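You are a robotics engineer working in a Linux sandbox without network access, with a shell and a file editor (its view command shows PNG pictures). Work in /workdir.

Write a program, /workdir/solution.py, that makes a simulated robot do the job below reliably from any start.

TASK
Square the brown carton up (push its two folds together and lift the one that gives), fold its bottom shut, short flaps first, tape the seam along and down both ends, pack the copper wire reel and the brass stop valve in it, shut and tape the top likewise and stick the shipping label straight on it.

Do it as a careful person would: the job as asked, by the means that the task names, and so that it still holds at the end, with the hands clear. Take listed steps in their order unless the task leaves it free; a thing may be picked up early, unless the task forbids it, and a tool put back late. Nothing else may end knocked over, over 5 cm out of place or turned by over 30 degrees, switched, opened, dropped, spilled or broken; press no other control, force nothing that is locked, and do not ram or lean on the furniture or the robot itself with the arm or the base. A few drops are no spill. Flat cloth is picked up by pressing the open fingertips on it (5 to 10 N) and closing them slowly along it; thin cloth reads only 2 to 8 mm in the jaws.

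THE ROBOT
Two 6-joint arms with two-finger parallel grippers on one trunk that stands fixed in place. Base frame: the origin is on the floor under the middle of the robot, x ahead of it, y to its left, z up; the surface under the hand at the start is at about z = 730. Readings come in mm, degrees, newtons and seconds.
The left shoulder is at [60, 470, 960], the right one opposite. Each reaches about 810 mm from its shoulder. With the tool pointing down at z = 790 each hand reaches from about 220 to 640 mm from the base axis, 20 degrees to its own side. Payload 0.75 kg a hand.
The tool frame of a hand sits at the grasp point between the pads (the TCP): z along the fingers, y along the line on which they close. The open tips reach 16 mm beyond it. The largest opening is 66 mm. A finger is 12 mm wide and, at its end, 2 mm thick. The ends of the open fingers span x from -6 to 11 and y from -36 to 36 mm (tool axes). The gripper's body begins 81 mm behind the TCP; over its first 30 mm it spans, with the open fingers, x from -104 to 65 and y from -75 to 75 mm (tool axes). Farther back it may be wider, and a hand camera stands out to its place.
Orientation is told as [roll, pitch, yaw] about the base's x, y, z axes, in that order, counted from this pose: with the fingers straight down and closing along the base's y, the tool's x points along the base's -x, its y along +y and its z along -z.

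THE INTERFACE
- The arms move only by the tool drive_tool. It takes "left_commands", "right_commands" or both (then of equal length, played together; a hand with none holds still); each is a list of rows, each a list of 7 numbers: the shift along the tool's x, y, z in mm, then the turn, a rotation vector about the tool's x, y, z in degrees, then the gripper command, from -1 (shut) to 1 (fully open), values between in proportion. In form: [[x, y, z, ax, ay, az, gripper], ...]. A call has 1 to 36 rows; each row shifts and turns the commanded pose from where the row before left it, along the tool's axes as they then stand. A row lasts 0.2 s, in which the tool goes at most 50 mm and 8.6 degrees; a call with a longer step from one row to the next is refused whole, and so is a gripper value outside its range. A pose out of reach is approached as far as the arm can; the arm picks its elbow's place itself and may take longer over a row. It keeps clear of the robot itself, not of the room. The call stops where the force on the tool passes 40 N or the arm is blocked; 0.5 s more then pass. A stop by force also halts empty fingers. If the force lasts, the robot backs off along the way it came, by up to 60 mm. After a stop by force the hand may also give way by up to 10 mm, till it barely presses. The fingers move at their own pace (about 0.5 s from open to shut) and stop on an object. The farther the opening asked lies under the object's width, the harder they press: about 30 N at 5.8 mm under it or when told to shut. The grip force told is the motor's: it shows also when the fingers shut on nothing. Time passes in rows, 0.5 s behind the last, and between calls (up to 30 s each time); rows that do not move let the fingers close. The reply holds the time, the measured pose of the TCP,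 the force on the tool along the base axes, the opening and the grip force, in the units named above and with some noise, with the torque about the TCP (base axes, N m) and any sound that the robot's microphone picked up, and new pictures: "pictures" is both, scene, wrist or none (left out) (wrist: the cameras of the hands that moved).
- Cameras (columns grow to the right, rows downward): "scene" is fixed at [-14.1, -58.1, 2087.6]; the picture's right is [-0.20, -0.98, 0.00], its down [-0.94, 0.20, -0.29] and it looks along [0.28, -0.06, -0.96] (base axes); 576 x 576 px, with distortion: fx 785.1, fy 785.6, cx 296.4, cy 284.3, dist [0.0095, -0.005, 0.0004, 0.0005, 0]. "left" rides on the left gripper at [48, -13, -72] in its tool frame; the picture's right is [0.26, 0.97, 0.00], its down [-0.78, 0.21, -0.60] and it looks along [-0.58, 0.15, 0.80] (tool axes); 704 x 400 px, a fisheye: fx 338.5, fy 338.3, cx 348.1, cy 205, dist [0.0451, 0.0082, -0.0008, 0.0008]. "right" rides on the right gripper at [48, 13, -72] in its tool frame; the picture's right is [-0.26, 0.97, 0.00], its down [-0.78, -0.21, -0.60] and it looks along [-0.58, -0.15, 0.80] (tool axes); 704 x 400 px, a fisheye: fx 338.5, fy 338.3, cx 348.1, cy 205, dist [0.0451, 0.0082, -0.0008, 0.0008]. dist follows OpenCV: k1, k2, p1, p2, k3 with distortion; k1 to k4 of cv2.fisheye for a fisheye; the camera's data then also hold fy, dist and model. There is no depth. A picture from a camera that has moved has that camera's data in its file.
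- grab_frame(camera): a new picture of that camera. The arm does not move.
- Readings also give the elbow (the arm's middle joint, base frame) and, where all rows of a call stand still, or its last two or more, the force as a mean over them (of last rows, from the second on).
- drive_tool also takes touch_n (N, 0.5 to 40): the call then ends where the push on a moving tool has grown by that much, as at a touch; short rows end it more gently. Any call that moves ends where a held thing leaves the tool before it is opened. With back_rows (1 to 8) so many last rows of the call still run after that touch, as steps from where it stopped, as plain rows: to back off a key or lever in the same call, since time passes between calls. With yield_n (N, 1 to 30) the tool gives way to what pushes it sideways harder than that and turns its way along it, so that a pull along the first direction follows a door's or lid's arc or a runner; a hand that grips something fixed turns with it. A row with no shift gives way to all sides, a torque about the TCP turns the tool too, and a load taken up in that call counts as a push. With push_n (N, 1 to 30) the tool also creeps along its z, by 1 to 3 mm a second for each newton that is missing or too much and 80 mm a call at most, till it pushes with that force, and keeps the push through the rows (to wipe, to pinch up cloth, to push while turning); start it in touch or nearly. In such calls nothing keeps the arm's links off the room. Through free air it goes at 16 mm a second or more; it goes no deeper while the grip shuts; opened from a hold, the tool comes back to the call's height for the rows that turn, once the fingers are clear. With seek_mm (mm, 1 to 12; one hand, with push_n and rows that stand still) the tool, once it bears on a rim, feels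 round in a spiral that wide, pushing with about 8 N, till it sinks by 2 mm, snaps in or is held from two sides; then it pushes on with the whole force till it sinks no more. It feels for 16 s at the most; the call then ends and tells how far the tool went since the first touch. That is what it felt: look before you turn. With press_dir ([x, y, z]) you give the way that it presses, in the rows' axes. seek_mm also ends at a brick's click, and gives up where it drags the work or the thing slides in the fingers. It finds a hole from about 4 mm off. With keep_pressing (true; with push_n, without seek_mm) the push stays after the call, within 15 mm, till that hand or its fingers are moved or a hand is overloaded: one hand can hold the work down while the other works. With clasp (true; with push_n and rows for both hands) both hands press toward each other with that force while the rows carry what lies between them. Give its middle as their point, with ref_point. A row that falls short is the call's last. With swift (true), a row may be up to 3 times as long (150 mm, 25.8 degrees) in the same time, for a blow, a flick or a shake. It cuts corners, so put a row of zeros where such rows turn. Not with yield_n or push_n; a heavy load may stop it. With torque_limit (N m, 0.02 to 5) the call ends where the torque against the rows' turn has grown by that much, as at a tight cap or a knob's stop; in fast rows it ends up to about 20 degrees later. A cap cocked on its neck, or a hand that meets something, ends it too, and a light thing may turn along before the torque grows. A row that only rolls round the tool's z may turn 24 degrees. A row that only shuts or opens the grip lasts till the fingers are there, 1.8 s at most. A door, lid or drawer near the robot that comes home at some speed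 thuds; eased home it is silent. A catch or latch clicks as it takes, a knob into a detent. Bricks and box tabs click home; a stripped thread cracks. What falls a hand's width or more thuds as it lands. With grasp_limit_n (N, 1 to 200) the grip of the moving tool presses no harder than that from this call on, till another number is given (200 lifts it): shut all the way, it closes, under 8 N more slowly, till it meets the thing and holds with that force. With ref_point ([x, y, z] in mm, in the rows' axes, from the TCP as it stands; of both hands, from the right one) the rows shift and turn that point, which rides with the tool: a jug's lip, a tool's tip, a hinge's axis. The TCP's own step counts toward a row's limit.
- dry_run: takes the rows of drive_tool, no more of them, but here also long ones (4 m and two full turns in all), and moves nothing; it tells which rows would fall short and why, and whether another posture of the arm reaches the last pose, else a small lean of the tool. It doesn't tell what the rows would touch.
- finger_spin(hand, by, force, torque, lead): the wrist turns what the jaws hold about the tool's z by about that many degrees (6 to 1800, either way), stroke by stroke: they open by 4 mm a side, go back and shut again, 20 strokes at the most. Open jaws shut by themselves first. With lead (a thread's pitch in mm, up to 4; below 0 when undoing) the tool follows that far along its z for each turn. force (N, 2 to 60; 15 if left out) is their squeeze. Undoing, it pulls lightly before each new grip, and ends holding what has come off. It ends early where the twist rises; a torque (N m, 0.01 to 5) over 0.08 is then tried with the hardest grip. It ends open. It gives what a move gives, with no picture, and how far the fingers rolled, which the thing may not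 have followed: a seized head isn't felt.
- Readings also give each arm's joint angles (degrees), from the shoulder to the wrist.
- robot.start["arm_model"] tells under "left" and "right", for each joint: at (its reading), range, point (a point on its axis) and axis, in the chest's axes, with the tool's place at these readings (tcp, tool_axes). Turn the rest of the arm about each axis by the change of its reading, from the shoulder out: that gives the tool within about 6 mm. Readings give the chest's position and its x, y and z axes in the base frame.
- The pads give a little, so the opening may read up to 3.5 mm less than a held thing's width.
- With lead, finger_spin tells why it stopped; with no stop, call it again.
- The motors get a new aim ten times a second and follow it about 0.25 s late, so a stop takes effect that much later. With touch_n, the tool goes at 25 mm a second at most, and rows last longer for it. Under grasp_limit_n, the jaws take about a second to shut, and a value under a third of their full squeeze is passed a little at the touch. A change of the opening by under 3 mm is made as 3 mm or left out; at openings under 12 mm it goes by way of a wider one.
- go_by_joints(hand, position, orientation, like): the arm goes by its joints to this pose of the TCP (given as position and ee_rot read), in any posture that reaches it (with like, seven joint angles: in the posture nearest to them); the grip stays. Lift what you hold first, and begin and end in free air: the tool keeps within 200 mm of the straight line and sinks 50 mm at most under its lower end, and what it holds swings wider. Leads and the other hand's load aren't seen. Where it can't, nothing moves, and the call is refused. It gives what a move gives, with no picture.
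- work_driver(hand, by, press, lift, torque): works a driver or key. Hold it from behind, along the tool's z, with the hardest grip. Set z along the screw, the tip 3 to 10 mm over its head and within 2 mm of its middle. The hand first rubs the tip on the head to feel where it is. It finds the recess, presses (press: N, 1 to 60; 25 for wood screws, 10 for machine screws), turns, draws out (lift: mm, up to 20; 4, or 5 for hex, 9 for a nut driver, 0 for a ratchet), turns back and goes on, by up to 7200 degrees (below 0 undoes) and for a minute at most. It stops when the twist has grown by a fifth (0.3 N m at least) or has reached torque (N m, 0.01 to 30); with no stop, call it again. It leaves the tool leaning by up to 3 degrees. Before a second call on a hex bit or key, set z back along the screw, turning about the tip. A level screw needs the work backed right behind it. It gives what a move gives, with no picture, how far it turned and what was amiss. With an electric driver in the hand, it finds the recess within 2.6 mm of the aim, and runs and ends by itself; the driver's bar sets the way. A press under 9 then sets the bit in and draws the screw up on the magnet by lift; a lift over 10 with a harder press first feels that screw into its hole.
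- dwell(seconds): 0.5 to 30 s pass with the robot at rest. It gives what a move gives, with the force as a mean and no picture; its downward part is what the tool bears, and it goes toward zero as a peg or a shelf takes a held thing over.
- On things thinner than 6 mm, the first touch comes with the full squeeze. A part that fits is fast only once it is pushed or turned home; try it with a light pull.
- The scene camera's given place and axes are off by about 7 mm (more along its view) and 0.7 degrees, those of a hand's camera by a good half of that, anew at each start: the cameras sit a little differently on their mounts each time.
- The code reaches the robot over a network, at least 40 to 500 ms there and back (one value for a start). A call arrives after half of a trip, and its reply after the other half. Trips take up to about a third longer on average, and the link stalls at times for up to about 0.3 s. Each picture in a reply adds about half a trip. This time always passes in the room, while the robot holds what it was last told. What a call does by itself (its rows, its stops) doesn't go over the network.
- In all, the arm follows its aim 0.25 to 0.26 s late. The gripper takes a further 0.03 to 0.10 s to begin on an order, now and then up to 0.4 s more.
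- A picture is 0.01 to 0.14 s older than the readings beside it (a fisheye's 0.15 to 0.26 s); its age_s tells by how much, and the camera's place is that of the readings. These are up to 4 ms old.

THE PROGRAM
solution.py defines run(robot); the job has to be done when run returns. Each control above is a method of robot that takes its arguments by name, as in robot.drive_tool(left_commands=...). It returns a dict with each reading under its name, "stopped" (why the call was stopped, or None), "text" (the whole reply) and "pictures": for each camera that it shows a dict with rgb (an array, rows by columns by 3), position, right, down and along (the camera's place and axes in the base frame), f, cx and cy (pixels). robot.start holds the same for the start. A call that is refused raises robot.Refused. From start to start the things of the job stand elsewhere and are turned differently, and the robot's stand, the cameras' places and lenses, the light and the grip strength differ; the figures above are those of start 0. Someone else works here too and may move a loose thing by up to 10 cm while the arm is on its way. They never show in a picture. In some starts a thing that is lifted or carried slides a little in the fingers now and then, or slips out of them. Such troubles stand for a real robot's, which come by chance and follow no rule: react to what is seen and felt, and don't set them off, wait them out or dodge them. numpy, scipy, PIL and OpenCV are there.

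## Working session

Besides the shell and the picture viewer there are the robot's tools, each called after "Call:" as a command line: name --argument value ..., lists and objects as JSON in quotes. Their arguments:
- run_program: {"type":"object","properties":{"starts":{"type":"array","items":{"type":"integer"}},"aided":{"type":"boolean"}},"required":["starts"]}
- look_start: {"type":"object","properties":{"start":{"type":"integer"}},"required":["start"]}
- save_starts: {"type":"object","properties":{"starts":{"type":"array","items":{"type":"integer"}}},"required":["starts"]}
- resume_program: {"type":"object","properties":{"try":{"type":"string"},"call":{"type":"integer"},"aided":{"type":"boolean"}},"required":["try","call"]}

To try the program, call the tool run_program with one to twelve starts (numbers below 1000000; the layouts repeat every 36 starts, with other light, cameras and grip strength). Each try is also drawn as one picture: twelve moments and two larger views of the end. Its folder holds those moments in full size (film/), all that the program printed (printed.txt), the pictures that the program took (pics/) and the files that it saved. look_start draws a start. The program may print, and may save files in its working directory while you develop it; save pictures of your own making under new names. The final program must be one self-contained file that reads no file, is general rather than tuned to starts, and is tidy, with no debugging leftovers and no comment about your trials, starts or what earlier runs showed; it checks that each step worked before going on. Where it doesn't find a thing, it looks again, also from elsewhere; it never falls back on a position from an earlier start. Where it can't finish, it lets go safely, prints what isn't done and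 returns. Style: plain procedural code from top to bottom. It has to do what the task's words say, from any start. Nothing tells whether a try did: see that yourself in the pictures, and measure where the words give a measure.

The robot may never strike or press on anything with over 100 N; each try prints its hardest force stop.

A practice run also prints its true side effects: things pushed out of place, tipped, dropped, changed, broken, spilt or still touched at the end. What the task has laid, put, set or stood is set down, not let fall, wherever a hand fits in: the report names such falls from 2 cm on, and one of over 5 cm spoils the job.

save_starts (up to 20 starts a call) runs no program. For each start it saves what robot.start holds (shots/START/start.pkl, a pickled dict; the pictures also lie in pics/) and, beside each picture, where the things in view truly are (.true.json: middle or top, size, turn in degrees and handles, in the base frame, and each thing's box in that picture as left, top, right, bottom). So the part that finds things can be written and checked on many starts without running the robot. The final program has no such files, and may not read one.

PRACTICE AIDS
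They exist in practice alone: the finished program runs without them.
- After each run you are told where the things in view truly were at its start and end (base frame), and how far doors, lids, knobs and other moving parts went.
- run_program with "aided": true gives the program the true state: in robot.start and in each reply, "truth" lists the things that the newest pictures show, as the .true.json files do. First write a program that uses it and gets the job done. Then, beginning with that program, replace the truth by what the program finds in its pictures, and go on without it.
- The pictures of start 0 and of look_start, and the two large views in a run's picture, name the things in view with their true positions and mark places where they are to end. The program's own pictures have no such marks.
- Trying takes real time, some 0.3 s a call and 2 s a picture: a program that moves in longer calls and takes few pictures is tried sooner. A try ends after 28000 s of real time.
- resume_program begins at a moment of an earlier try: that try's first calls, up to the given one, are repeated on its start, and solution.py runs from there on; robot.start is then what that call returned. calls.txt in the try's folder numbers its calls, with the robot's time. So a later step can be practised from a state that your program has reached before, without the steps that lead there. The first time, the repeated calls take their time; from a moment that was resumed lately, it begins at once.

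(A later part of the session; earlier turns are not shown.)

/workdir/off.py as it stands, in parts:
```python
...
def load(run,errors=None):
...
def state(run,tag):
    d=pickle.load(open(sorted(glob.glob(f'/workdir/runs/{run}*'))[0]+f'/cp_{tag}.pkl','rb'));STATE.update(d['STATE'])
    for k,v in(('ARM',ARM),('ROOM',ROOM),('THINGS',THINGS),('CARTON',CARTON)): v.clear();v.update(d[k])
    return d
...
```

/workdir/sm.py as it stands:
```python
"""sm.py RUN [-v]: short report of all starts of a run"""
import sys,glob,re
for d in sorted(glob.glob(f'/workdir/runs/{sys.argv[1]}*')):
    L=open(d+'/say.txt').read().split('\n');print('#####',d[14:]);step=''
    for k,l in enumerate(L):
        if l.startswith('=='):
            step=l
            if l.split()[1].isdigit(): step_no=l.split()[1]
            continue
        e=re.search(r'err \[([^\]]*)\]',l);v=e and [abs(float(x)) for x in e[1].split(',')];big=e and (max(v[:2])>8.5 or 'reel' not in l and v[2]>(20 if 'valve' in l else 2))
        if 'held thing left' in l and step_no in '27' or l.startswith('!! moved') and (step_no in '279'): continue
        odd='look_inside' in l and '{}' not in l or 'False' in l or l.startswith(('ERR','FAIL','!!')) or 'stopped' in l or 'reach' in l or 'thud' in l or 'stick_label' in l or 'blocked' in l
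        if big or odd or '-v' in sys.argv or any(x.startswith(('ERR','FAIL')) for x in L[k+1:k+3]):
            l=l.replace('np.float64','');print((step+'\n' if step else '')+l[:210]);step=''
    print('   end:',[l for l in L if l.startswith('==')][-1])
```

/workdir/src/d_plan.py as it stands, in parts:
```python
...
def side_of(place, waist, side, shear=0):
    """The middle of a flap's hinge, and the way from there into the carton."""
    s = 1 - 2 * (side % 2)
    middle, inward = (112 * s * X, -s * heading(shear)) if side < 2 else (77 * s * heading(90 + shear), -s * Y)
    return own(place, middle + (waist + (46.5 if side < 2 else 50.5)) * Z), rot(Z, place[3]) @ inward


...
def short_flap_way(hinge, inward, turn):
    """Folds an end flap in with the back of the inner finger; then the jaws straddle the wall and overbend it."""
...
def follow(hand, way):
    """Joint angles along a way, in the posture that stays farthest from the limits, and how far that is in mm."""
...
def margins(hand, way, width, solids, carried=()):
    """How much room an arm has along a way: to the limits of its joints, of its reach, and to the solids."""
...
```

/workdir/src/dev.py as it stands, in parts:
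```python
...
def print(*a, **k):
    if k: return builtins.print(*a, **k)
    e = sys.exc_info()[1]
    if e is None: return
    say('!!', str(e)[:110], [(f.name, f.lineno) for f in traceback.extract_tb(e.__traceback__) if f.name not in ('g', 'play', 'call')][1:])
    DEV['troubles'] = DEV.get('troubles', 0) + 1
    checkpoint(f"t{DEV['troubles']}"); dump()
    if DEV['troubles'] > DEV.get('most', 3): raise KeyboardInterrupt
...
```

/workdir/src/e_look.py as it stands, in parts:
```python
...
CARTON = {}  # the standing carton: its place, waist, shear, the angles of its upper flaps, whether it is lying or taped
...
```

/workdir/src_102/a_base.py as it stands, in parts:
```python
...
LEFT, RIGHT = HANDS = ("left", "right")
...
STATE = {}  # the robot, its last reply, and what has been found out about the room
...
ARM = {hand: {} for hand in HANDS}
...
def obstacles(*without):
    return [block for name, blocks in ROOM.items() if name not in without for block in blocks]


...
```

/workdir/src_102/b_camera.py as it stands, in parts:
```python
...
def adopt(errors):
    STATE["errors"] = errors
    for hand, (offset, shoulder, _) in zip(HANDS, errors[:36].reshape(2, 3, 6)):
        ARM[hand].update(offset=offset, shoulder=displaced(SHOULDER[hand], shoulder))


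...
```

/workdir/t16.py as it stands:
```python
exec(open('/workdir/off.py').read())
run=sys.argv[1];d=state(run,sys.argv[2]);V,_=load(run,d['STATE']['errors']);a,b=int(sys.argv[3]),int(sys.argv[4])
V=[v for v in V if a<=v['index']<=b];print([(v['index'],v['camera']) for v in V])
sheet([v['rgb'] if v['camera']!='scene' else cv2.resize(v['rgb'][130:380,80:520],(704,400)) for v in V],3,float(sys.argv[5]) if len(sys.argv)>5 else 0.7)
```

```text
truly, at the start (base frame, mm): brown carton middle [340.0, -155.0, 732.0], turned -75.0 degrees; copper wire reel middle [310.0, 20.0, 749.0], turned -138.0 degrees; brown carton inside top [296.0, -166.0, 808.0], turned -75.0 degrees; brass stop valve middle [511.0, 145.0, 750.0], turned 7.0 degrees; shipping label middle [474.0, 40.0, 805.0], turned -96.0 degrees; brown carton back wall middle [378.0, -300.0, 741.0], turned to 178.0 degrees (shut 90.0, open 0.0); brown carton back bottom flap middle [292.0, -322.0, 741.0], turned to 0.0 degrees (shut 90.0, open 0.0); brown carton back top flap middle [464.0, -277.0, 741.0], turned to 0.0 degrees (shut 90.0, open 0.0); brown carton left wall middle [331.0, -121.0, 738.0], turned to 2.0 degrees (shut 90.0, open 0.0); brown carton front bottom flap middle [254.0, -178.0, 732.0], turned to 0.0 degrees (shut 90.0, open 0.0); brown carton front top flap middle [426.0, -132.0, 732.0], turned to 0.0 degrees (shut 90.0, open 0.0); brown carton left bottom flap middle [249.0, -143.0, 738.0], turned to 0.0 degrees (shut 90.0, open 0.0); brown carton left top flap middle [413.0, -99.0, 738.0], turned to 0.0 degrees (shut 90.0, open 0.0); red tape gun middle [410.0, -508.0, 759.0], turned 4.0 degrees; terminal block middle [357.0, 233.0, 748.0], turned -90.0 degrees; label feeder middle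 [500.0, 37.0, 767.0], turned -96.0 degrees
truly, at the end (base frame, mm): brown carton middle [386.0, -76.0, 782.0], turned 6.0 degrees; shipping label middle [397.0, -127.0, 835.0], turned -84.0 degrees; red tape gun middle [420.0, -503.0, 759.0], turned 4.0 degrees; ball bearing middle [419.0, 385.0, 745.0], turned -90.0 degrees; ball bearing middle [357.0, 385.0, 745.0], turned -90.0 degrees; thumb nut middle [419.0, 330.0, 747.0], turned 90.0 degrees; thumb nut middle [357.0, 330.0, 747.0], turned 90.0 degrees; thumb nut middle [481.0, 330.0, 747.0], turned 90.0 degrees; brown carton back top flap middle [395.0, -191.0, 833.0], turned to 90.1 degrees (shut 90.0, open 0.0); thumb nut middle [543.0, 330.0, 747.0], turned 90.0 degrees; motor parts board middle [450.0, 302.0, 735.0], turned -90.0 degrees; shaft cap middle [419.0, 275.0, 746.0], turned -90.0 degrees; capacitor middle [543.0, 275.0, 766.0], turned -90.0 degrees; brown carton back wall middle [400.0, -229.0, 782.0], turned to 88.7 degrees (shut 90.0, open 0.0); terminal cover middle [481.0, 236.0, 751.0], turned -90.0 degrees; terminal block middle [357.0, 233.0, 748.0], turned -90.0 degrees
truly, parts that move: brown carton back wall turns from 90 (shut) to 0 (open) degrees: 178 at the start, 45 to 178 on the way, 88.7 at the end; brown carton back bottom flap turns from 90 (shut) to 0 (open) degrees: 0 at the start, 0 to 90.6 on the way, 90 at the end; brown carton back top flap turns from 90 (shut) to 0 (open) degrees: 0 at the start, -55.2 to 90.8 on the way, 90.1 at the end; brown carton left wall turns from 90 (shut) to 0 (open) degrees: 2 at the start, 2 to 135 on the way, 91.3 at the end; brown carton front bottom flap turns from 90 (shut) to 0 (open) degrees: 0 at the start, -1.5 to 90.5 on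 the way, 90 at the end; brown carton front top flap turns from 90 (shut) to 0 (open) degrees: 0 at the start, -51.2 to 90.5 on the way, 90.3 at the end; brown carton left bottom flap turns from 90 (shut) to 0 (open) degrees: 0 at the start, 0 to 149.5 on the way, 89.7 at the end; brown carton left top flap turns from 90 (shut) to 0 (open) degrees: 0 at the start, 0 to 146 on the way, 90 at the end

start 19: the program ran to its end; ended at 1294 s after 413 calls; force stops 0; side effects: none; picture: runs/103_start19/film.png
truly, at the start (base frame, mm): copper wire reel middle [348.0, 133.0, 749.0], turned 59.0 degrees; brown carton inside top [455.0, -66.0, 808.0], turned -126.0 degrees; brass stop valve middle [324.0, 62.0, 750.0], turned 177.0 degrees; shipping label middle [550.0, 119.0, 805.0], turned -82.0 degrees; brown carton back wall middle [404.0, -214.0, 741.0], turned to 178.0 degrees (shut 90.0, open 0.0); brown carton back bottom flap middle [332.0, -162.0, 741.0], turned to 0.0 degrees (shut 90.0, open 0.0); brown carton left bottom flap middle [443.0, -14.0, 738.0], turned to 0.0 degrees (shut 90.0, open 0.0); brown carton back top flap middle [476.0, -265.0, 741.0], turned to 0.0 degrees (shut 90.0, open 0.0); brown carton front bottom flap middle [419.0, -40.0, 732.0], turned to 0.0 degrees (shut 90.0, open 0.0); terminal block middle [357.0, 333.0, 748.0], turned -90.0 degrees; label feeder middle [576.0, 122.0, 767.0], turned -82.0 degrees; brown carton left wall middle [512.0, -63.0, 738.0], turned to 2.0 degrees (shut 90.0, open 0.0); brown carton front top flap middle [563.0, -144.0, 732.0], turned to 0.0 degrees (shut 90.0, open 0.0); terminal cover middle [481.0, 336.0, 751.0], turned -90.0 degrees; brown carton left top flap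 middle [581.0, -113.0, 738.0], turned to 0.0 degrees (shut 90.0, open 0.0); shaft cap middle [419.0, 375.0, 746.0], turned -90.0 degrees
truly, at the end (base frame, mm): brown carton middle [394.0, -68.0, 782.0], turned 8.0 degrees; shipping label middle [404.0, -119.0, 835.0], turned -82.0 degrees; thumb nut middle [419.0, 430.0, 747.0], turned 90.0 degrees; ball bearing middle [419.0, 485.0, 745.0], turned -90.0 degrees; thumb nut middle [357.0, 430.0, 747.0], turned 90.0 degrees; thumb nut middle [481.0, 430.0, 747.0], turned 90.0 degrees; shaft sleeve middle [481.0, 485.0, 745.0], turned -90.0 degrees; shaft cap middle [419.0, 375.0, 746.0], turned -90.0 degrees; red tape gun middle [513.0, -442.0, 759.0], turned 4.0 degrees; motor parts board middle [450.0, 402.0, 735.0], turned -90.0 degrees; capacitor middle [543.0, 375.0, 766.0], turned -90.0 degrees; thumb nut middle [543.0, 430.0, 747.0], turned 90.0 degrees; terminal cover middle [481.0, 336.0, 751.0], turned -90.0 degrees; terminal block middle [357.0, 333.0, 748.0], turned -90.0 degrees; dust collar middle [543.0, 485.0, 744.0], turned -90.0 degrees; brown carton back top flap middle [406.0, -183.0, 833.0], turned to 90.2 degrees (shut 90.0, open 0.0)
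truly, parts that move: brown carton back wall turns from 90 (shut) to 0 (open) degrees: 178 at the start, 45 to 178 on the way, 89 at the end; brown carton back bottom flap turns from 90 (shut) to 0 (open) degrees: 0 at the start, 0 to 90.8 on the way, 90 at the end; brown carton left bottom flap turns from 90 (shut) to 0 (open) degrees: 0 at the start, 0 to 151.7 on the way, 89.7 at the end; brown carton back top flap turns from 90 (shut) to 0 (open) degrees: 0 at the start, -55.3 to 90.9 on the way, 90.2 at the end; brown carton front bottom flap turns from 90 (shut) to 0 (open) degrees: 0 at the start, -1.5 to 90.6 on the way, 90 at the end; brown carton left wall turns from 90 (shut) to 0 (open) degrees: 2 at the start, 2 to 135 on the way, 91 at the end; brown carton front top flap turns from 90 (shut) to 0 (open) degrees: 0 at the start, -52.1 to 90.6 on the way, 90.4 at the end; brown carton left top flap turns from 90 (shut) to 0 (open) degrees: 0 at the start, 0 to 147.4 on the way, 91.3 at the end

start 10: the program ran to its end; ended at 1123 s after 369 calls; force stops 0; side effects: none; picture: runs/103_start10/film.png
truly, at the start (base frame, mm): brown carton middle [357.0, -122.0, 732.0], turned -93.0 degrees; copper wire reel middle [317.0, 79.0, 749.0], turned -108.0 degrees; brown carton inside top [312.0, -119.0, 808.0], turned -93.0 degrees; brass stop valve middle [340.0, 173.0, 750.0], turned 158.0 degrees; shipping label middle [506.0, 201.0, 805.0], turned -108.0 degrees; brown carton left wall middle [359.0, -87.0, 738.0], turned to 2.0 degrees (shut 90.0, open 0.0); brown carton left bottom flap middle [274.0, -82.0, 738.0], turned to 0.0 degrees (shut 90.0, open 0.0); brown carton front bottom flap middle [268.0, -117.0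, 732.0], turned to 0.0 degrees (shut 90.0, open 0.0); brown carton left top flap middle [444.0, -91.0, 738.0], turned to 0.0 degrees (shut 90.0, open 0.0); brown carton front top flap middle [446.0, -127.0, 732.0], turned to 0.0 degrees (shut 90.0, open 0.0); brown carton back wall middle [349.0, -272.0, 741.0], turned to 178.0 degrees (shut 90.0, open 0.0); brown carton back bottom flap middle [260.0, -267.0, 741.0], turned to 0.0 degrees (shut 90.0, open 0.0); brown carton back top flap middle [438.0, -276.0, 741.0], turned to 0.0 degrees (shut 90.0, open 0.0); label feeder middle [531.0, 193.0, 767.0], turned -108.0 degrees; terminal block middle [357.0, 333.0, 748.0], turned -90.0 degrees; terminal cover middle [481.0, 336.0, 751.0], turned -90.0 degrees
truly, at the end (base frame, mm): brown carton middle [382.0, -67.0, 782.0], turned 8.0 degrees; shipping label middle [390.0, -117.0, 835.0], turned -81.0 degrees; thumb nut middle [419.0, 430.0, 747.0], turned 90.0 degrees; thumb nut middle [481.0, 430.0, 747.0], turned 90.0 degrees; shaft cap middle [419.0, 375.0, 746.0], turned -90.0 degrees; red tape gun middle [506.0, -450.0, 759.0], turned 4.0 degrees; motor parts board middle [450.0, 402.0, 735.0], turned -90.0 degrees; capacitor middle [543.0, 375.0, 766.0], turned -90.0 degrees; terminal block middle [357.0, 333.0, 748.0], turned -90.0 degrees; terminal cover middle [481.0, 336.0, 751.0], turned -90.0 degrees; thumb nut middle [543.0, 430.0, 747.0], turned 90.0 degrees; brown carton back top flap middle [393.0, -182.0, 833.0], turned to 90.1 degrees (shut 90.0, open 0.0); brown carton back wall middle [398.0, -220.0, 782.0], turned to 87.9 degrees (shut 90.0, open 0.0); speed knob middle [543.0, 320.0, 748.0], turned -90.0 degrees; brown carton left top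 flap middle [317.0, -156.0, 829.0], turned to 90.0 degrees (shut 90.0, open 0.0); backing plate middle [345.0, -681.0, 749.0], turned -90.0 degrees
truly, parts that move: brown carton left wall turns from 90 (shut) to 0 (open) degrees: 2 at the start, 2 to 135 on the way, 92.1 at the end; brown carton left bottom flap turns from 90 (shut) to 0 (open) degrees: 0 at the start, 0 to 154.2 on the way, 89.7 at the end; brown carton front bottom flap turns from 90 (shut) to 0 (open) degrees: 0 at the start, -1.5 to 90.4 on the way, 90 at the end; brown carton left top flap turns from 90 (shut) to 0 (open) degrees: 0 at the start, 0 to 146.9 on the way, 90 at the end; brown carton front top flap turns from 90 (shut) to 0 (open) degrees: 0 at the start, -50.4 to 90.4 on the way, 90.3 at the end; brown carton back wall turns from 90 (shut) to 0 (open) degrees: 178 at the start, 45 to 178 on the way, 87.9 at the end; brown carton back bottom flap turns from 90 (shut) to 0 (open) degrees: 0 at the start, 0 to 90.5 on the way, 90 at the end; brown carton back top flap turns from 90 (shut) to 0 (open) degrees: 0 at the start, -57.1 to 90.5 on the way, 90.1 at the end

start 21: the program ran to its end; ended at 1216 s after 411 calls; force stops 0; side effects: none; picture: runs/103_start21/film.png
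truly, at the start (base frame, mm): copper wire reel middle [377.0, 134.0, 749.0], turned -106.0 degrees; brown carton inside top [448.0, -128.0, 808.0], turned -99.0 degrees; brass stop valve middle [312.0, -28.0, 750.0], turned -116.0 degrees; shipping label middle [481.0, 70.0, 805.0], turned -77.0 degrees; label feeder middle [506.0, 76.0, 767.0], turned -77.0 degrees; terminal block middle [357.0, 233.0, 748.0], turned -90.0 degrees; brown carton back bottom flap middle [381.0, -270.0, 741.0], turned to 0.0 degrees (shut 90.0, open 0.0); brown carton back wall middle [469.0, -283.0, 741.0], turned to 178.0 degrees (shut 90.0, open 0.0); terminal cover middle [481.0, 236.0, 751.0], turned -90.0 degrees; shaft cap middle [419.0, 275.0, 746.0], turned -90.0 degrees; brown carton left bottom flap middle [413.0, -88.0, 738.0], turned to 0.0 degrees (shut 90.0, open 0.0); brown carton back top flap middle [556.0, -297.0, 741.0], turned to 0.0 degrees (shut 90.0, open 0.0); brown carton front bottom flap middle [404.0, -122.0, 732.0], turned to 0.0 degrees (shut 90.0, open 0.0); speed knob middle [543.0, 220.0, 748.0], turned -90.0 degrees; thumb nut middle [357.0, 330.0, 747.0], turned 90.0 degrees; motor parts board middle [450.0, 302.0, 735.0], turned -90.0 degrees
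truly, at the end (base frame, mm): brown carton middle [386.0, -71.0, 782.0], turned 7.0 degrees; shipping label middle [393.0, -120.0, 835.0], turned -84.0 degrees; red tape gun middle [442.0, -529.0, 759.0], turned -15.0 degrees; ball bearing middle [419.0, 385.0, 745.0], turned -90.0 degrees; ball bearing middle [357.0, 385.0, 745.0], turned -90.0 degrees; motor foot middle [460.0, 545.0, 786.0], turned -90.0 degrees; shaft sleeve middle [481.0, 385.0, 745.0], turned -90.0 degrees; thumb nut middle [419.0, 330.0, 747.0], turned 90.0 degrees; thumb nut middle [357.0, 330.0, 747.0], turned 90.0 degrees; thumb nut middle [481.0, 330.0, 747.0], turned 90.0 degrees; dust collar middle [543.0, 385.0, 744.0], turned -90.0 degrees; brown carton back top flap middle [399.0, -186.0, 833.0], turned to 90.3 degrees (shut 90.0, open 0.0); thumb nut middle [543.0, 330.0, 747.0], turned 90.0 degrees; shaft cap middle [419.0, 275.0, 746.0], turned -90.0 degrees; motor parts board middle [450.0, 302.0, 735.0], turned -90.0 degrees; brown carton back wall middle [404.0, -224.0, 782.0], turned to 90.2 degrees (shut 90.0, open 0.0)
truly, parts that move: brown carton back bottom flap turns from 90 (shut) to 0 (open) degrees: 0 at the start, 0 to 90.9 on the way, 90 at the end; brown carton back wall turns from 90 (shut) to 0 (open) degrees: 178 at the start, 45 to 178 on the way, 90.2 at the end; brown carton left bottom flap turns from 90 (shut) to 0 (open) degrees: 0 at the start, 0 to 144.8 on the way, 89.7 at the end; brown carton back top flap turns from 90 (shut) to 0 (open) degrees: 0 at the start, -53.6 to 91.1 on the way, 90.3 at the end; brown carton front bottom flap turns from 90 (shut) to 0 (open) degrees: 0 at the start, -1.5 to 90.7 on the way, 90 at the end; brown carton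 left wall turns from 90 (shut) to 0 (open) degrees: 2 at the start, 2 to 135 on the way, 89.8 at the end; brown carton front top flap turns from 90 (shut) to 0 (open) degrees: 0 at the start, -53.8 to 91 on the way, 90.4 at the end; brown carton left top flap turns from 90 (shut) to 0 (open) degrees: 0 at the start, 0 to 143 on the way, 91.5 at the end

start 37: the program ran to its end; ended at 1387 s after 474 calls; force stops 6, the hardest at 40 N; side effects: carton gun is still touched; picture: runs/103_start37/film.png
truly, at the start (base frame, mm): brown carton middle [470.0, 20.0, 732.0], turned -90.0 degrees; copper wire reel middle [317.0, 237.0, 749.0], turned 128.0 degrees; brown carton inside top [425.0, 20.0, 808.0], turned -90.0 degrees; brass stop valve middle [433.0, 316.0, 750.0], turned -51.0 degrees; shipping label middle [565.0, 255.0, 805.0], turned -90.0 degrees; brown carton front bottom flap middle [381.0, 20.0, 732.0], turned to 0.0 degrees (shut 90.0, open 0.0); brown carton left bottom flap middle [385.0, 55.0, 738.0], turned to 0.0 degrees (shut 90.0, open 0.0); brown carton back bottom flap middle [381.0, -130.0, 741.0], turned to 0.0 degrees (shut 90.0, open 0.0); brown carton left wall middle [470.0, 55.0, 738.0], turned to 2.0 degrees (shut 90.0, open 0.0); terminal block middle [407.0, 433.0, 748.0], turned -90.0 degrees; brown carton back wall middle [470.0, -130.0, 741.0], turned to 178.0 degrees (shut 90.0, open 0.0); label feeder middle [591.0, 255.0, 767.0], turned -90.0 degrees; terminal cover middle [531.0, 436.0, 751.0], turned -90.0 degrees; shaft cap middle [469.0, 475.0, 746.0], turned -90.0 degrees; brown carton left top flap middle [555.0, 55.0, 738.0], turned to 0.0 degrees (shut 90.0, open 0.0); brown carton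 front top flap middle [559.0, 20.0, 732.0], turned to 0.0 degrees (shut 90.0, open 0.0)
truly, at the end (base frame, mm): brown carton middle [358.0, -56.0, 782.0], turned 27.0 degrees; shipping label middle [565.0, 255.0, 805.0], turned -90.0 degrees; red tape gun middle [572.0, -104.0, 935.0], turned 84.0 degrees; brown carton left top flap middle [325.0, -161.0, 829.0], turned to 90.4 degrees (shut 90.0, open 0.0); brown carton front top flap middle [375.0, -91.0, 833.0], turned to 90.3 degrees (shut 90.0, open 0.0); brown carton back top flap middle [406.0, -162.0, 833.0], turned to 90.3 degrees (shut 90.0, open 0.0); brown carton left wall middle [291.0, -177.0, 782.0], turned to 91.9 degrees (shut 90.0, open 0.0); brown carton right top flap middle [456.0, -92.0, 828.0], turned to 91.1 degrees (shut 90.0, open 0.0); brown carton back wall middle [423.0, -196.0, 782.0], turned to 88.1 degrees (shut 90.0, open 0.0); brown carton right wall middle [490.0, -76.0, 782.0], turned to 91.9 degrees (shut 90.0, open 0.0); carton leaflet middle [819.0, -45.0, 863.0], turned -90.0 degrees; label feeder middle [591.0, 255.0, 767.0], turned -90.0 degrees
truly, parts that move: brown carton front bottom flap turns from 90 (shut) to 0 (open) degrees: 0 at the start, -1.5 to 90.4 on the way, 90 at the end; brown carton left bottom flap turns from 90 (shut) to 0 (open) degrees: 0 at the start, 0 to 151.5 on the way, 89.7 at the end; brown carton back bottom flap turns from 90 (shut) to 0 (open) degrees: 0 at the start, 0 to 90.5 on the way, 90 at the end; brown carton left wall turns from 90 (shut) to 0 (open) degrees: 2 at the start, 2 to 135 on the way, 91.9 at the end; brown carton back wall turns from 90 (shut) to 0 (open) degrees: 178 at the start, 45 to 178 on the way, 88.1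 at the end; brown carton left top flap turns from 90 (shut) to 0 (open) degrees: 0 at the start, 0 to 148.1 on the way, 90.4 at the end; brown carton front top flap turns from 90 (shut) to 0 (open) degrees: 0 at the start, -53.3 to 90.4 on the way, 90.3 at the end; brown carton back top flap turns from 90 (shut) to 0 (open) degrees: 0 at the start, -55.9 to 90.6 on the way, 90.3 at the end

start 39: the program ran to its end; ended at 1056 s after 365 calls; force stops 0; side effects: none; picture: runs/103_start39/film.png
truly, at the start (base frame, mm): brown carton middle [389.0, -171.0, 732.0], turned -86.0 degrees; copper wire reel middle [346.0, 140.0, 749.0], turned 105.0 degrees; brown carton inside top [344.0, -174.0, 808.0], turned -86.0 degrees; brass stop valve middle [481.0, 74.0, 750.0], turned -79.0 degrees; shipping label middle [561.0, 100.0, 805.0], turned -86.0 degrees; brown carton left bottom flap middle [302.0, -141.0, 738.0], turned to 0.0 degrees (shut 90.0, open 0.0); brown carton front bottom flap middle [300.0, -176.0, 732.0], turned to 0.0 degrees (shut 90.0, open 0.0); brown carton left wall middle [386.0, -135.0, 738.0], turned to 2.0 degrees (shut 90.0, open 0.0); terminal block middle [357.0, 283.0, 748.0], turned -90.0 degrees; brown carton left top flap middle [471.0, -130.0, 738.0], turned to 0.0 degrees (shut 90.0, open 0.0); brown carton back bottom flap middle [310.0, -326.0, 741.0], turned to 0.0 degrees (shut 90.0, open 0.0); brown carton front top flap middle [477.0, -165.0, 732.0], turned to 0.0 degrees (shut 90.0, open 0.0); terminal cover middle [481.0, 286.0, 751.0], turned -90.0 degrees; brown carton back wall middle [399.0, -320.0, 741.0], turned to 178.0 degrees (shut 90.0, open 0.0); shaft cap middle [419.0, 325.0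, 746.0], turned -90.0 degrees; label feeder middle [587.0, 102.0, 767.0], turned -86.0 degrees
truly, at the end (base frame, mm): brown carton middle [384.0, -73.0, 782.0], turned 5.0 degrees; shipping label middle [391.0, -124.0, 835.0], turned -86.0 degrees; ball bearing middle [419.0, 435.0, 745.0], turned -90.0 degrees; red tape gun middle [445.0, -544.0, 759.0], turned -9.0 degrees; ball bearing middle [357.0, 435.0, 745.0], turned -90.0 degrees; thumb nut middle [419.0, 380.0, 747.0], turned 90.0 degrees; shaft sleeve middle [481.0, 435.0, 745.0], turned -90.0 degrees; thumb nut middle [357.0, 380.0, 747.0], turned 90.0 degrees; thumb nut middle [481.0, 380.0, 747.0], turned 90.0 degrees; shaft cap middle [419.0, 325.0, 746.0], turned -90.0 degrees; dust collar middle [543.0, 435.0, 744.0], turned -90.0 degrees; motor parts board middle [450.0, 352.0, 735.0], turned -90.0 degrees; thumb nut middle [543.0, 380.0, 747.0], turned 90.0 degrees; brown carton back top flap middle [394.0, -188.0, 833.0], turned to 90.2 degrees (shut 90.0, open 0.0); capacitor middle [543.0, 325.0, 766.0], turned -90.0 degrees; brown carton back wall middle [397.0, -226.0, 782.0], turned to 90.1 degrees (shut 90.0, open 0.0)
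truly, parts that move: brown carton left bottom flap turns from 90 (shut) to 0 (open) degrees: 0 at the start, 0 to 147.4 on the way, 89.7 at the end; brown carton front bottom flap turns from 90 (shut) to 0 (open) degrees: 0 at the start, -1.5 to 90.6 on the way, 90 at the end; brown carton left wall turns from 90 (shut) to 0 (open) degrees: 2 at the start, 2 to 135 on the way, 89.9 at the end; brown carton left top flap turns from 90 (shut) to 0 (open) degrees: 0 at the start, 0 to 144.5 on the way, 90.1 at the end; brown carton back bottom flap turns from 90 (shut) to 0 (open) degrees: 0 at the start, 0 to 90.9 on the way, 90 at the end; brown carton front top flap turns from 90 (shut) to 0 (open) degrees: 0 at the start, -49.3 to 90.6 on the way, 90.3 at the end; brown carton back wall turns from 90 (shut) to 0 (open) degrees: 178 at the start, 45 to 178 on the way, 90.1 at the end; brown carton back top flap turns from 90 (shut) to 0 (open) degrees: 0 at the start, -54.3 to 91.1 on the way, 90.2 at the end
```

```bash
cd /workdir; python3 sm.py 103 | grep -v "look_inside\|spot gun\|^== [0-9]* call" | cut -c1-190
```

```text
##### 103_start10
   stick_label #368 [0.0, -0.5, 0.0, 1.1] sc 0.76 true [390.0, -117.0, 835.0] -81.0
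   end: == 11 call 369 t1122.9
##### 103_start19
   spot flat carton [ 387. -177. -105.] err [-8.8, -0.9, 0.8] sc 0.54
   stick_label #412 [3.0, 0.5, 0.0, 1.1] sc 0.86 true [404.0, -119.0, 835.0] -82.0
   end: == 11 call 413 t1293.9
##### 103_start21
   spot flat carton [ 446. -144. -104.] err [-46.2, -9.2, -4.7] sc 0.69
   stick_label #410 [1.0, 1.0, 0.0, -0.6] sc 0.83 true [393.0, -120.0, 835.0] -84.0
   end: == 11 call 411 t1216.4
##### 103_start23
!! the fingers did not come down on the table [('erect', 1991), ('square_up', 1650), ('feel_table', 1607)]
   spot valve [332. 351. -50.] err [14.2, 288.4, 48.1] sc 0.53
   spot valve [332. 351. -39.] err [14.2, 287.8, 59.1] sc 0.56
   spot valve [332. 351. -40.] err [14.2, 287.8, 58.1] sc 0.56
   spot valve [332. 351. -39.] err [13.7, 287.8, 59.1] sc 0.56
!! the valve is not where it was [('pack', 1935), ('pick', 1890), ('hover_over', 1756)]
== t2 call 318 t902.5
   spot valve [333. 352. -46.] err [14.8, 288.9, 52.1] sc 0.55
   spot valve [332. 352. -49.] err [14.2, 289.5, 49.1] sc 0.53
   spot valve [332. 352. -42.] err [14.2, 289.5, 56.1] sc 0.56
   spot valve [332. 352. -46.] err [14.2, 288.9, 52.1] sc 0.55
!! the valve is not where it was [('pack', 1935), ('pick', 1890), ('hover_over', 1756)]
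== t3 call 377 t1042.9
   stick_label #537 [4.0, 0.0, 0.0, -0.6] sc 0.78 true [397.0, -127.0, 835.0] -84.0
   end: == 11 call 538 t1532.2
##### 103_start30
   #96 t234.8   right hand out of reach, approached as far as the arm can: row 16 (row 16: joint 5 at its end (1 is at the shoulder); short by 3.0 mm and 3.0 degrees)
!! a move was cut short (out of reach) [('fold_flaps', 1737), ('fold_end_flaps', 1683), ('travel', 426), ('sweep', 407)]
== t1 call 98 t236.4
   #126 t299.8   right hand out of reach, approached as far as the arm can: row 13 (row 13: joint 5 at its end (1 is at the shoulder); short by 9.0 mm and 3.0 degrees)
!! a move was cut short (out of reach) [('fold_flaps', 1737), ('fold_end_flaps', 1683), ('travel', 426), ('sweep', 407)]
== t2 call 128 t301.4
   #158 t365.6   right hand out of reach, approached as far as the arm can: row 14 (row 14: joint 5 at its end (1 is at the shoulder); short by 9.0 mm and 2.0 degrees)
!! a move was cut short (out of reach) [('fold_flaps', 1737), ('fold_end_flaps', 1683), ('travel', 426), ('sweep', 407)]
== t3 call 160 t367.1
   #185 t420.0   right hand out of reach, approached as far as the arm can: row 12 (row 12: joint 5 at its end (1 is at the shoulder); short by 8.0 mm and 4.0 degrees)
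!! a move was cut short (out of reach) [('fold_flaps', 1737), ('fold_end_flaps', 1683), ('travel', 426), ('sweep', 407)]
== t4 call 187 t421.5
   #215 t474.9   right hand out of reach, approached as far as the arm can: row 13 (row 13: joint 5 at its end (1 is at the shoulder); short by 9.0 mm and 3.0 degrees)
!! a move was cut short (out of reach) [('fold_flaps', 1737), ('fold_end_flaps', 1683), ('travel', 426), ('sweep', 407)]
== t5 call 217 t476.4
ERR KeyboardInterrupt() [('accomplish', 2047), ('print', 2169)]
   end: == err call 217 t476.4
##### 103_start31
   stick_label #384 [4.0, -4.5, 0.0, 0.6] sc 0.74 true [397.0, -127.0, 835.0] -81.0
   end: == 11 call 385 t1146.0
##### 103_start32
   stick_label #379 [-1.0, 1.0, 0.0, 0.0] sc 0.85 true [391.0, -124.0, 835.0] -82.0
   end: == 11 call 380 t1104.4
##### 103_start33
   stick_label #401 [1.0, 1.5, 0.0, -0.6] sc 0.84 true [393.0, -119.0, 835.0] -84.0
   end: == 11 call 402 t1183.5
##### 103_start34
!! the right hand cannot get at the valve [('pack', 1935), ('pick', 1890), ('hover_over', 1744), ('way_for', 1886)]
== t1 call 247 t745.9
!! the right hand cannot get at the valve [('pack', 1935), ('pick', 1890), ('hover_over', 1744), ('way_for', 1886)]
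== t2 call 286 t830.1
!! the right hand cannot get at the valve [('pack', 1935), ('pick', 1890), ('hover_over', 1744), ('way_for', 1886)]
== t3 call 325 t913.1
   #359 t976.3 stopped in row 7 (right hand): the force on the tool passed its limit at 40 N (the readings are from after the stop) (ha 
!! a move was cut short (stopped in row 7 (right hand): the force on the tool passed its limit at 40 N (the readi [('take_stock', 2030), ('look_around', 1365), ('travel', 426), ('sweep', 407
== t4 call 359 t976.3
!! the right hand cannot get at the valve [('pack', 1935), ('pick', 1890), ('hover_over', 1744), ('way_for', 1886)]
== t5 call 398 t1052.2
ERR KeyboardInterrupt() [('accomplish', 2047), ('print', 2169)]
   end: == err call 398 t1052.2
##### 103_start35
   stick_label #363 [0.5, 2.0, 0.0, -0.6] sc 0.81 true [388.0, -119.0, 835.0] -83.0
   end: == 11 call 364 t1025.1
##### 103_start37
!! the tape does not pay out [('tape_seam', 1848), ('lay_strip', 1825)]
== t1 call 327 t977.6
   #451 t1325.8 stopped in row 7 (right hand): the force on the tool passed its limit at 40 N (the readings are from after the stop); th 
!! a move was cut short (stopped in row 7 (right hand): the force on the tool passed its limit at 40 N (the readi [('tape_seam', 1848), ('lay_strip', 1818), ('go', 281)]
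== t2 call 453 t1328.0
   #454 t1331.3   left hand out of reach, approached as far as the arm can: row 10 (row 10: the arm can't take that pose from this posture; short by 4.0 mm and 0.0 degrees)
   #457 t1344.5 stopped in row 5 (right hand): the force on the tool passed its limit at 40 N (the readings are from after the stop); th 
!! a move was cut short (stopped in row 5 (right hand): the force on the tool passed its limit at 40 N (the readi [('let_go', 2015), ('put_gun_back', 1783), ('approach', 1183), ('travel', 42
== t3 call 459 t1346.6
   #460 t1349.5   left hand out of reach, approached as far as the arm can: row 6 (row 6: the arm can't take that pose from this posture; short by 13.0 mm and 0.0 degrees)
   #463 t1355.6 stopped in row 9 (right hand): the force on the tool passed its limit at 40 N (the readings are from after the stop); th 
   #466 t1368.4 stopped in row 5 (right hand): the force on the tool passed its limit at 40 N (the readings are from after the stop); th 
!! a move was cut short (stopped in row 5 (right hand): the force on the tool passed its limit at 40 N (the readi [('let_go', 2015), ('put_gun_back', 1783), ('approach', 1183), ('travel', 42
== t4 call 468 t1370.6
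   #469 t1373.2 stopped in row 8 (right hand): the force on the tool passed its limit at 40 N (the readings are from after the stop); th 
   #472 t1385.1 stopped in row 5 (right hand): the force on the tool passed its limit at 40 N (the readings are from after the stop); th 
!! a move was cut short (stopped in row 5 (right hand): the force on the tool passed its limit at 40 N (the readi [('let_go', 2015), ('put_gun_back', 1783), ('approach', 1183), ('travel', 42
== t5 call 474 t1387.2
ERR KeyboardInterrupt() [('accomplish', 2047), ('print', 2169)]
   end: == err call 474 t1387.2
##### 103_start39
   stick_label #364 [1.0, 0.0, 0.0, -0.6] sc 0.79 true [391.0, -124.0, 835.0] -86.0
   end: == 11 call 365 t1055.5
```

```bash
cd /workdir; export OMP_NUM_THREADS=1 OPENBLAS_NUM_THREADS=1; sed -n '/== 2 call/,/== t1/p' runs/103_start30/say.txt | cut -c1-200; cat > t65.py <<'E'
exec(open('/workdir/off.py').read())
d=state('103_start30','t2');adopt(STATE['errors']);print(ARM[RIGHT]['offset'],ARM[RIGHT]['aim'],CARTON)
hinge, inward = side_of(CARTON["place"], CARTON["waist"], 1, CARTON["shear"])
for turn in (1,-1):
    way=short_flap_way(hinge, inward, turn);run,sl=follow(RIGHT,way);print(turn,sl,np.array(run),min(margins(RIGHT,way,66,obstacles('table','carton'))))
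L=pickle.load(open('runs/103_start30/log.pkl','rb'))['log']
for i in range(92,99): print(i,L[i]['control'],L[i].get('right_joint angles'),L[i]['arm'][RIGHT]['aim'])
E
python3 t65.py; echo; sed -n '/== 8 call/,/== t3/p' runs/103_start37/say.txt | grep -v "^!! moved" | cut -c1-170
```

```text
== 2 call 95 t227.1
   #96 t234.8   right hand out of reach, approached as far as the arm can: row 16 (row 16: joint 5 at its end (1 is at the shoulder); short by 3.0 mm and 3.0 degrees)
!! a move was cut short (out of reach) [('fold_flaps', 1737), ('fold_end_flaps', 1683), ('travel', 426), ('sweep', 407)]
== t1 call 98 t236.4
[ 0.8  0.  -0.1 -0.6 -3.2  1.2] [ 47.5   7.8  86.8   9.2 122.3 102.5] {'place': array([ 378.7, -141.1,  730. ,   26. ]), 'waist': 126.5, 'shear': np.int64(10), 'flaps': array([ 0.,  1., -1.,  0.]), 'lying': False, 'taped': False}
1 24.490639465156107 [[ 48.9  15.5  83.7   9.6 119.9 104.9]
 [ 49.1  15.1  86.8   8.1 112.3 104. ]
 [ 48.9  16.2  86.5   7.9 111.5 103.7]
 [ 48.4  20.   81.2   7.7 113.1 103.4]
 [ 47.9  23.9  76.5   7.4 114.  103. ]
 [ 48.2  21.3  81.3   5.2 101.9 102.4]
 [ 49.2  16.   91.8   3.3  86.9 102.7]
 [ 49.8  13.7  98.5   2.4  77.6 103.2]
 [ 49.8  16.  101.4   2.4  72.4 103. ]
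 [ 49.   16.5  89.1   3.3  89.1 102.7]
 [ 48.3  19.8  71.2   4.3 108.7 103.1]] 24.490639465156107
-1 24.51043312887475 [[ 49.4  15.6  83.4   9.9 119.9 -74.5]
 [ 49.6  15.3  86.6   8.4 112.3 -75.4]
 [ 49.4  16.4  86.2   8.2 111.5 -75.7]
 [ 48.9  20.2  80.9   8.  113.1 -76.1]
 [ 48.4  24.   76.2   7.7 114.  -76.5]
 [ 48.7  21.5  81.1   5.4 102.  -77.1]
 [ 49.7  16.2  91.5   3.5  87.  -76.8]
 [ 50.3  13.9  98.2   2.5  77.7 -76.3]
 [ 50.3  16.2 101.2   2.5  72.4 -76.5]
 [ 49.5  16.7  88.9   3.4  89.2 -76.8]
 [ 48.7  20.   70.9   4.5 108.7 -76.4]] 24.51043312887475
92 drive_tool [39.8, -7.4, 0.0, 97.1, 8.4, 83.7, -7.7] [40.9 -7.9 97.2  7.8 80.6 -6.1]
93 grab_frame None [40.9 -7.9 97.2  7.8 80.6 -6.1]
94 grab_frame None [40.9 -7.9 97.2  7.8 80.6 -6.1]
95 grab_frame None [40.9 -7.9 97.2  7.8 80.6 -6.1]
96 drive_tool [47.5, 7.3, 0.0, 88.0, 10.5, 125.3, 100.8] [ 49.   15.5  83.6   9.7 119.9 105.1]
97 go_by_joints [47.5, 7.3, 0.0, 88.0, 10.5, 125.3, 100.8] [ 49.   15.5  83.6   9.7 119.9 105.1]
98 go_by_joints [47.5, 7.3, 0.0, 88.0, 10.5, 125.3, 100.9] [ 49.   15.5  83.6   9.7 119.9 105.1]

== 8 call 292 t856.8
   seen held True [0.3, -4.0, 2.0] sc 0.47 err [-2.8, -0.5, -0.1]
   spot gun [ 510. -349.    7.] err [-0.4, 2.0, -0.4] sc 0.75
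   spot gun [ 510. -350.    6.] err [-0.4, 1.3, -0.5] sc 0.81
   spot gun [ 510. -348.    6.] err [-0.4, 2.7, -1.0] sc 0.75
   spot gun [ 510. -348.    6.] err [-0.4, 3.0, -1.2] sc 0.70
   gun_seat #313 0.94
   take_gun #315 w 0.0 21.7
   gun_seat #317 0.86
   press_on_wall #324 T-0.86 w24.5 snap
!! the tape does not pay out [('tape_seam', 1848), ('lay_strip', 1825)]
== t1 call 327 t977.6
   put_gun_back #334 w 0.0 42.8
   seen True [390.9, -129.0] yaw 17.2 sh 0 fl [90. 90. 52. 52.] sc 0.38 err [-2.6, 0.5, 0.2] true sh -2 [89. 89. 53. 53.] z52
   spot label [563. 256. -90.] err [-2.0, 0.5, -0.3] sc 0.87
   spot gun [ 502. -350.    6.] err [-2.0, 1.3, -0.0] sc 0.87
   seen held True [1.8, -5.7, 1.5] sc 0.47 err [-1.4, -1.2, -0.3]
   spot gun [ 502. -349.    6.] err [-1.7, 1.7, -0.3] sc 0.76
   spot gun [ 503. -348.    6.] err [-1.3, 2.7, -0.5] sc 0.71
   gun_seat #384 0.94
   take_gun #386 w 0.0 21.9
   gun_seat #388 0.90
   press_on_wall #394 T-0.78 w23.6 rip, riprip
   press_on_wall #405 T0.94 w24.5 rip, rip, rip, rip, riprip, rip, rip, riprip
   #406 t1193.9  rip, snap, rip
   #408 t1198.4  snap
   lay_strip #410 w 0.0 24.9
   put_gun_back #415 w 0.0 42.8
   seen True [387.1, -121.7] yaw 24.9 sh 0 fl [90. 90. 90. 90.] sc 0.31 err [-2.9, -0.2, -0.1] true sh -1 [92. 91. 90. 90.] z52
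   tape_shown #427 [80. 76. 69. 67. 65. 63. 57. 49. 44. 42. 42. 39. 38. 36. 34. 40. 58. -0. -0. -0. 86. 86. 85.]
   seen held True [1.7, -3.6, 1.0] sc 0.35 err [-1.2, -0.4, -1.1]
   spot gun [ 506. -351.    5.] err [-1.5, 1.9, 0.4] sc 0.75
   spot gun [ 508. -351.    6.] err [-0.5, 1.6, 0.5] sc 0.72
   gun_seat #445 0.92
   take_gun #447 w 0.0 21.7
   gun_seat #449 0.91
   #451 t1325.8 stopped in row 7 (right hand): the force on the tool passed its limit at 40 N (the readings are from after the stop); th 
!! a move was cut short (stopped in row 7 (right hand): the force on the tool passed its limit at 40 N (the readi [('tape_seam', 1848), ('lay_strip', 1818), ('go', 281)]
== t2 call 453 t1328.0
   #454 t1331.3   left hand out of reach, approached as far as the arm can: row 10 (row 10: the arm can't take that pose from this posture; short by 4.0 mm and 0.0 degree
   #457 t1344.5 stopped in row 5 (right hand): the force on the tool passed its limit at 40 N (the readings are from after the stop); th 
!! a move was cut short (stopped in row 5 (right hand): the force on the tool passed its limit at 40 N (the readi [('let_go', 2015), ('put_gun_back', 1783), ('approach', 
== t3 call 459 t1346.6
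```

```bash
cd /workdir; sed -n '/== 0 call/,/== 2 call/p' runs/103_start34/say.txt | cut -c1-150; sed -n '/== 6 call/,/== t1/p' runs/103_start34/say.txt | cut -c1-150; grep -A1 "#359" runs/103_start34/say.txt | cut -c1-250
```

```text
== 0 call 2 t1.8
   spot flat carton [ 393. -158.  -58.] err [-0.5, 3.9, 0.7] sc 0.69
   spot reel [306.  90.   0.] err [-1.2, 2.8, 10.0] sc 0.75
   spot valve [535.  12.   1.] err [-0.7, 3.2, 7.0] sc 0.75
   spot gun [ 426. -488.   -4.] err [2.4, 3.1, 0.6] sc 0.82
   spot label [ 443.  142. -106.] err [-1.3, 2.8, 0.5] sc 0.85
== 1 call 33 t74.5
   work_place #33 [ 400. -125.    5.] m25
   standing_place #33 [ 380. -185.   25.] m18
   spot flat carton [ 393. -158.  -58.] err [-0.1, 4.2, 0.6] sc 0.58
   squaring_place #38 [ 390. -160.  -95.] m7
   spot flat carton [ 393. -158.  -58.] err [-0.1, 4.2, 0.6] sc 0.62
   slide #47 w 65.9 0.0
   spot flat carton [ 351. -172.  -60.] err [0.4, 4.2, 0.3] sc 0.59
   spot flat carton [ 351. -171.  -60.] err [0.0, 4.5, 0.1] sc 0.55
   slide #60 w 0.0 0.0
   spot flat carton [ 384. -170.  -92.] err [0.5, 4.0, 0.5] sc 0.61
   spot flat carton [ 384. -170.  -93.] err [0.5, 4.4, 0.4] sc 0.58
   slide #73 w 0.0 0.0
   spot flat carton [ 388. -164.  -95.] err [-0.4, 3.9, 0.4] sc 0.50
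   spot flat carton [ 390. -166.  -95.] err [2.0, 2.2, 0.4] sc 0.55
   feel_table #92 [-0.7, -0.3]
   span #103 367.4
   span #104 341.3
   span #108 160.8
   seen True [380.0, -185.0] yaw 26.0 sh 10 fl [0. 0. 0. 0.] sc 0.45 err [1.0, 2.0, 1.0] true sh 10 [0. 0. 0. 0.] z126
== 2 call 115 t327.4
== 6 call 230 t698.1
   look_inside #230 {} [0, 0] true [([307.0, 87.0, 749.0], 0), ([536.0, 9.0, 750.0], 0)]
   spot reel [305.  90. -12.] err [-2.3, 2.8, -2.0] sc 0.70
   spot reel [305.  90.  -0.] err [-2.3, 2.8, 10.0] sc 0.78
   pick #239 w 65.9 52.9
   set_down #244 w 65.9 65.9
   look_inside #246 {'reel': [19.0, 37.0, 6]} [np.float64(0.68), 0] true [([420.0, -104.0, 755.0], 5), ([536.0, 9.0, 750.0], 0)]
!! the right hand cannot get at the valve [('pack', 1935), ('pick', 1890), ('hover_over', 1744), ('way_for', 1886)]
== t1 call 247 t745.9
   #359 t976.3 stopped in row 7 (right hand): the force on the tool passed its limit at 40 N (the readings are from after the stop) (ha 
!! a move was cut short (stopped in row 7 (right hand): the force on the tool passed its limit at 40 N (the readi [('take_stock', 2030), ('look_around', 1365), ('travel', 426), ('sweep', 407)]
```

```bash
cd /workdir; export OMP_NUM_THREADS=1 OPENBLAS_NUM_THREADS=1; cat t27.py | head -20; python3 t27.py 103_start37 "brown carton" 316 328 right | cut -c1-220; python3 t16.py 103_start37 t2 420 428 0.6
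```

```text
exec(open('/workdir/off.py').read())
run=sorted(glob.glob(f'/workdir/runs/{sys.argv[1]}*'))[0];D=pickle.load(open(run+'/log.pkl','rb'));name=sys.argv[2]
first=min(pickle.load(open(f,'rb'))['moves'] for f in glob.glob(run+'/cp_*.pkl'));first=first if first>2 else 0
for i,r in enumerate(D['log']):
    if not int(sys.argv[3])<=i+first<=int(sys.argv[4]): continue
    t=[t for t in r.get('truth') or [] if name in t['name']]
    print(i+first,r['control'],r.get('time_s'),*[f"{h[0]}{np.array(r[h+'_position']).round()} F{np.array(r[h+'_force']).round()} w{r[h+'_gripper_width']}" for h in sys.argv[5:] if h+'_position' in r],t and (t[0]['centre'],t[0]['yaw'],t[0]['tilt']),r.get('heard') or '',r.get('stopped') or '')
316 drive_tool 948.2 r[ 542. -126. 1045.] F[-9. -3. -4.] w21.7 ([384.0, -64.0, 782.0], 11.0, 90)  
317 grab_frame None ([384.0, -64.0, 782.0], 11.0, 90)  
318 drive_tool 950.0 r[ 543. -126. 1046.] F[-8. -3. -3.] w21.7 ([384.0, -64.0, 782.0], 11.0, 90)  
319 drive_tool 953.1 r[ 524. -131.  969.] F[10.  3. -9.] w21.7 ([384.0, -64.0, 782.0], 11.0, 90)  
320 drive_tool 955.0 r[ 511. -130.  969.] F[10.  3. -7.] w21.9 ([384.0, -64.0, 782.0], 11.0, 90)  
321 drive_tool 956.6 r[ 511. -130.  969.] F[13.  4. -8.] w22.4 ([384.0, -64.0, 782.0], 11.0, 90)  
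322 drive_tool 958.0 r[ 511. -130.  969.] F[13.  4. -9.] w23.0 ([384.0, -64.0, 782.0], 11.0, 90)  
323 drive_tool 959.5 r[ 511. -130.  969.] F[12.  3. -8.] w23.8 ([384.0, -64.0, 782.0], 11.0, 90)  
324 drive_tool 961.0 r[ 511. -130.  970.] F[ 5.  2. -7.] w24.5 ([384.0, -64.0, 782.0], 11.0, 90)  
325 drive_tool 968.6 r[ 455. -138. 1025.] F[ 8.  2. -7.] w21.7 ([384.0, -64.0, 782.0], 11.0, 90)  
326 drive_tool 970.0 r[ 455. -138. 1025.] F[ 8.  2. -8.] w21.7 ([384.0, -65.0, 782.0], 11.0, 90)  
327 drive_tool 977.6 r[ 338. -155. 1002.] F[ 4.  1. -0.] w21.7 ([384.0, -65.0, 782.0], 11.0, 90)  
328 drive_tool 980.8 r[ 337. -155. 1002.] F[ 5.  1. -1.] w21.7 ([384.0, -65.0, 782.0], 11.0, 90)  
[(423, 'right'), (427, 'right')]
```

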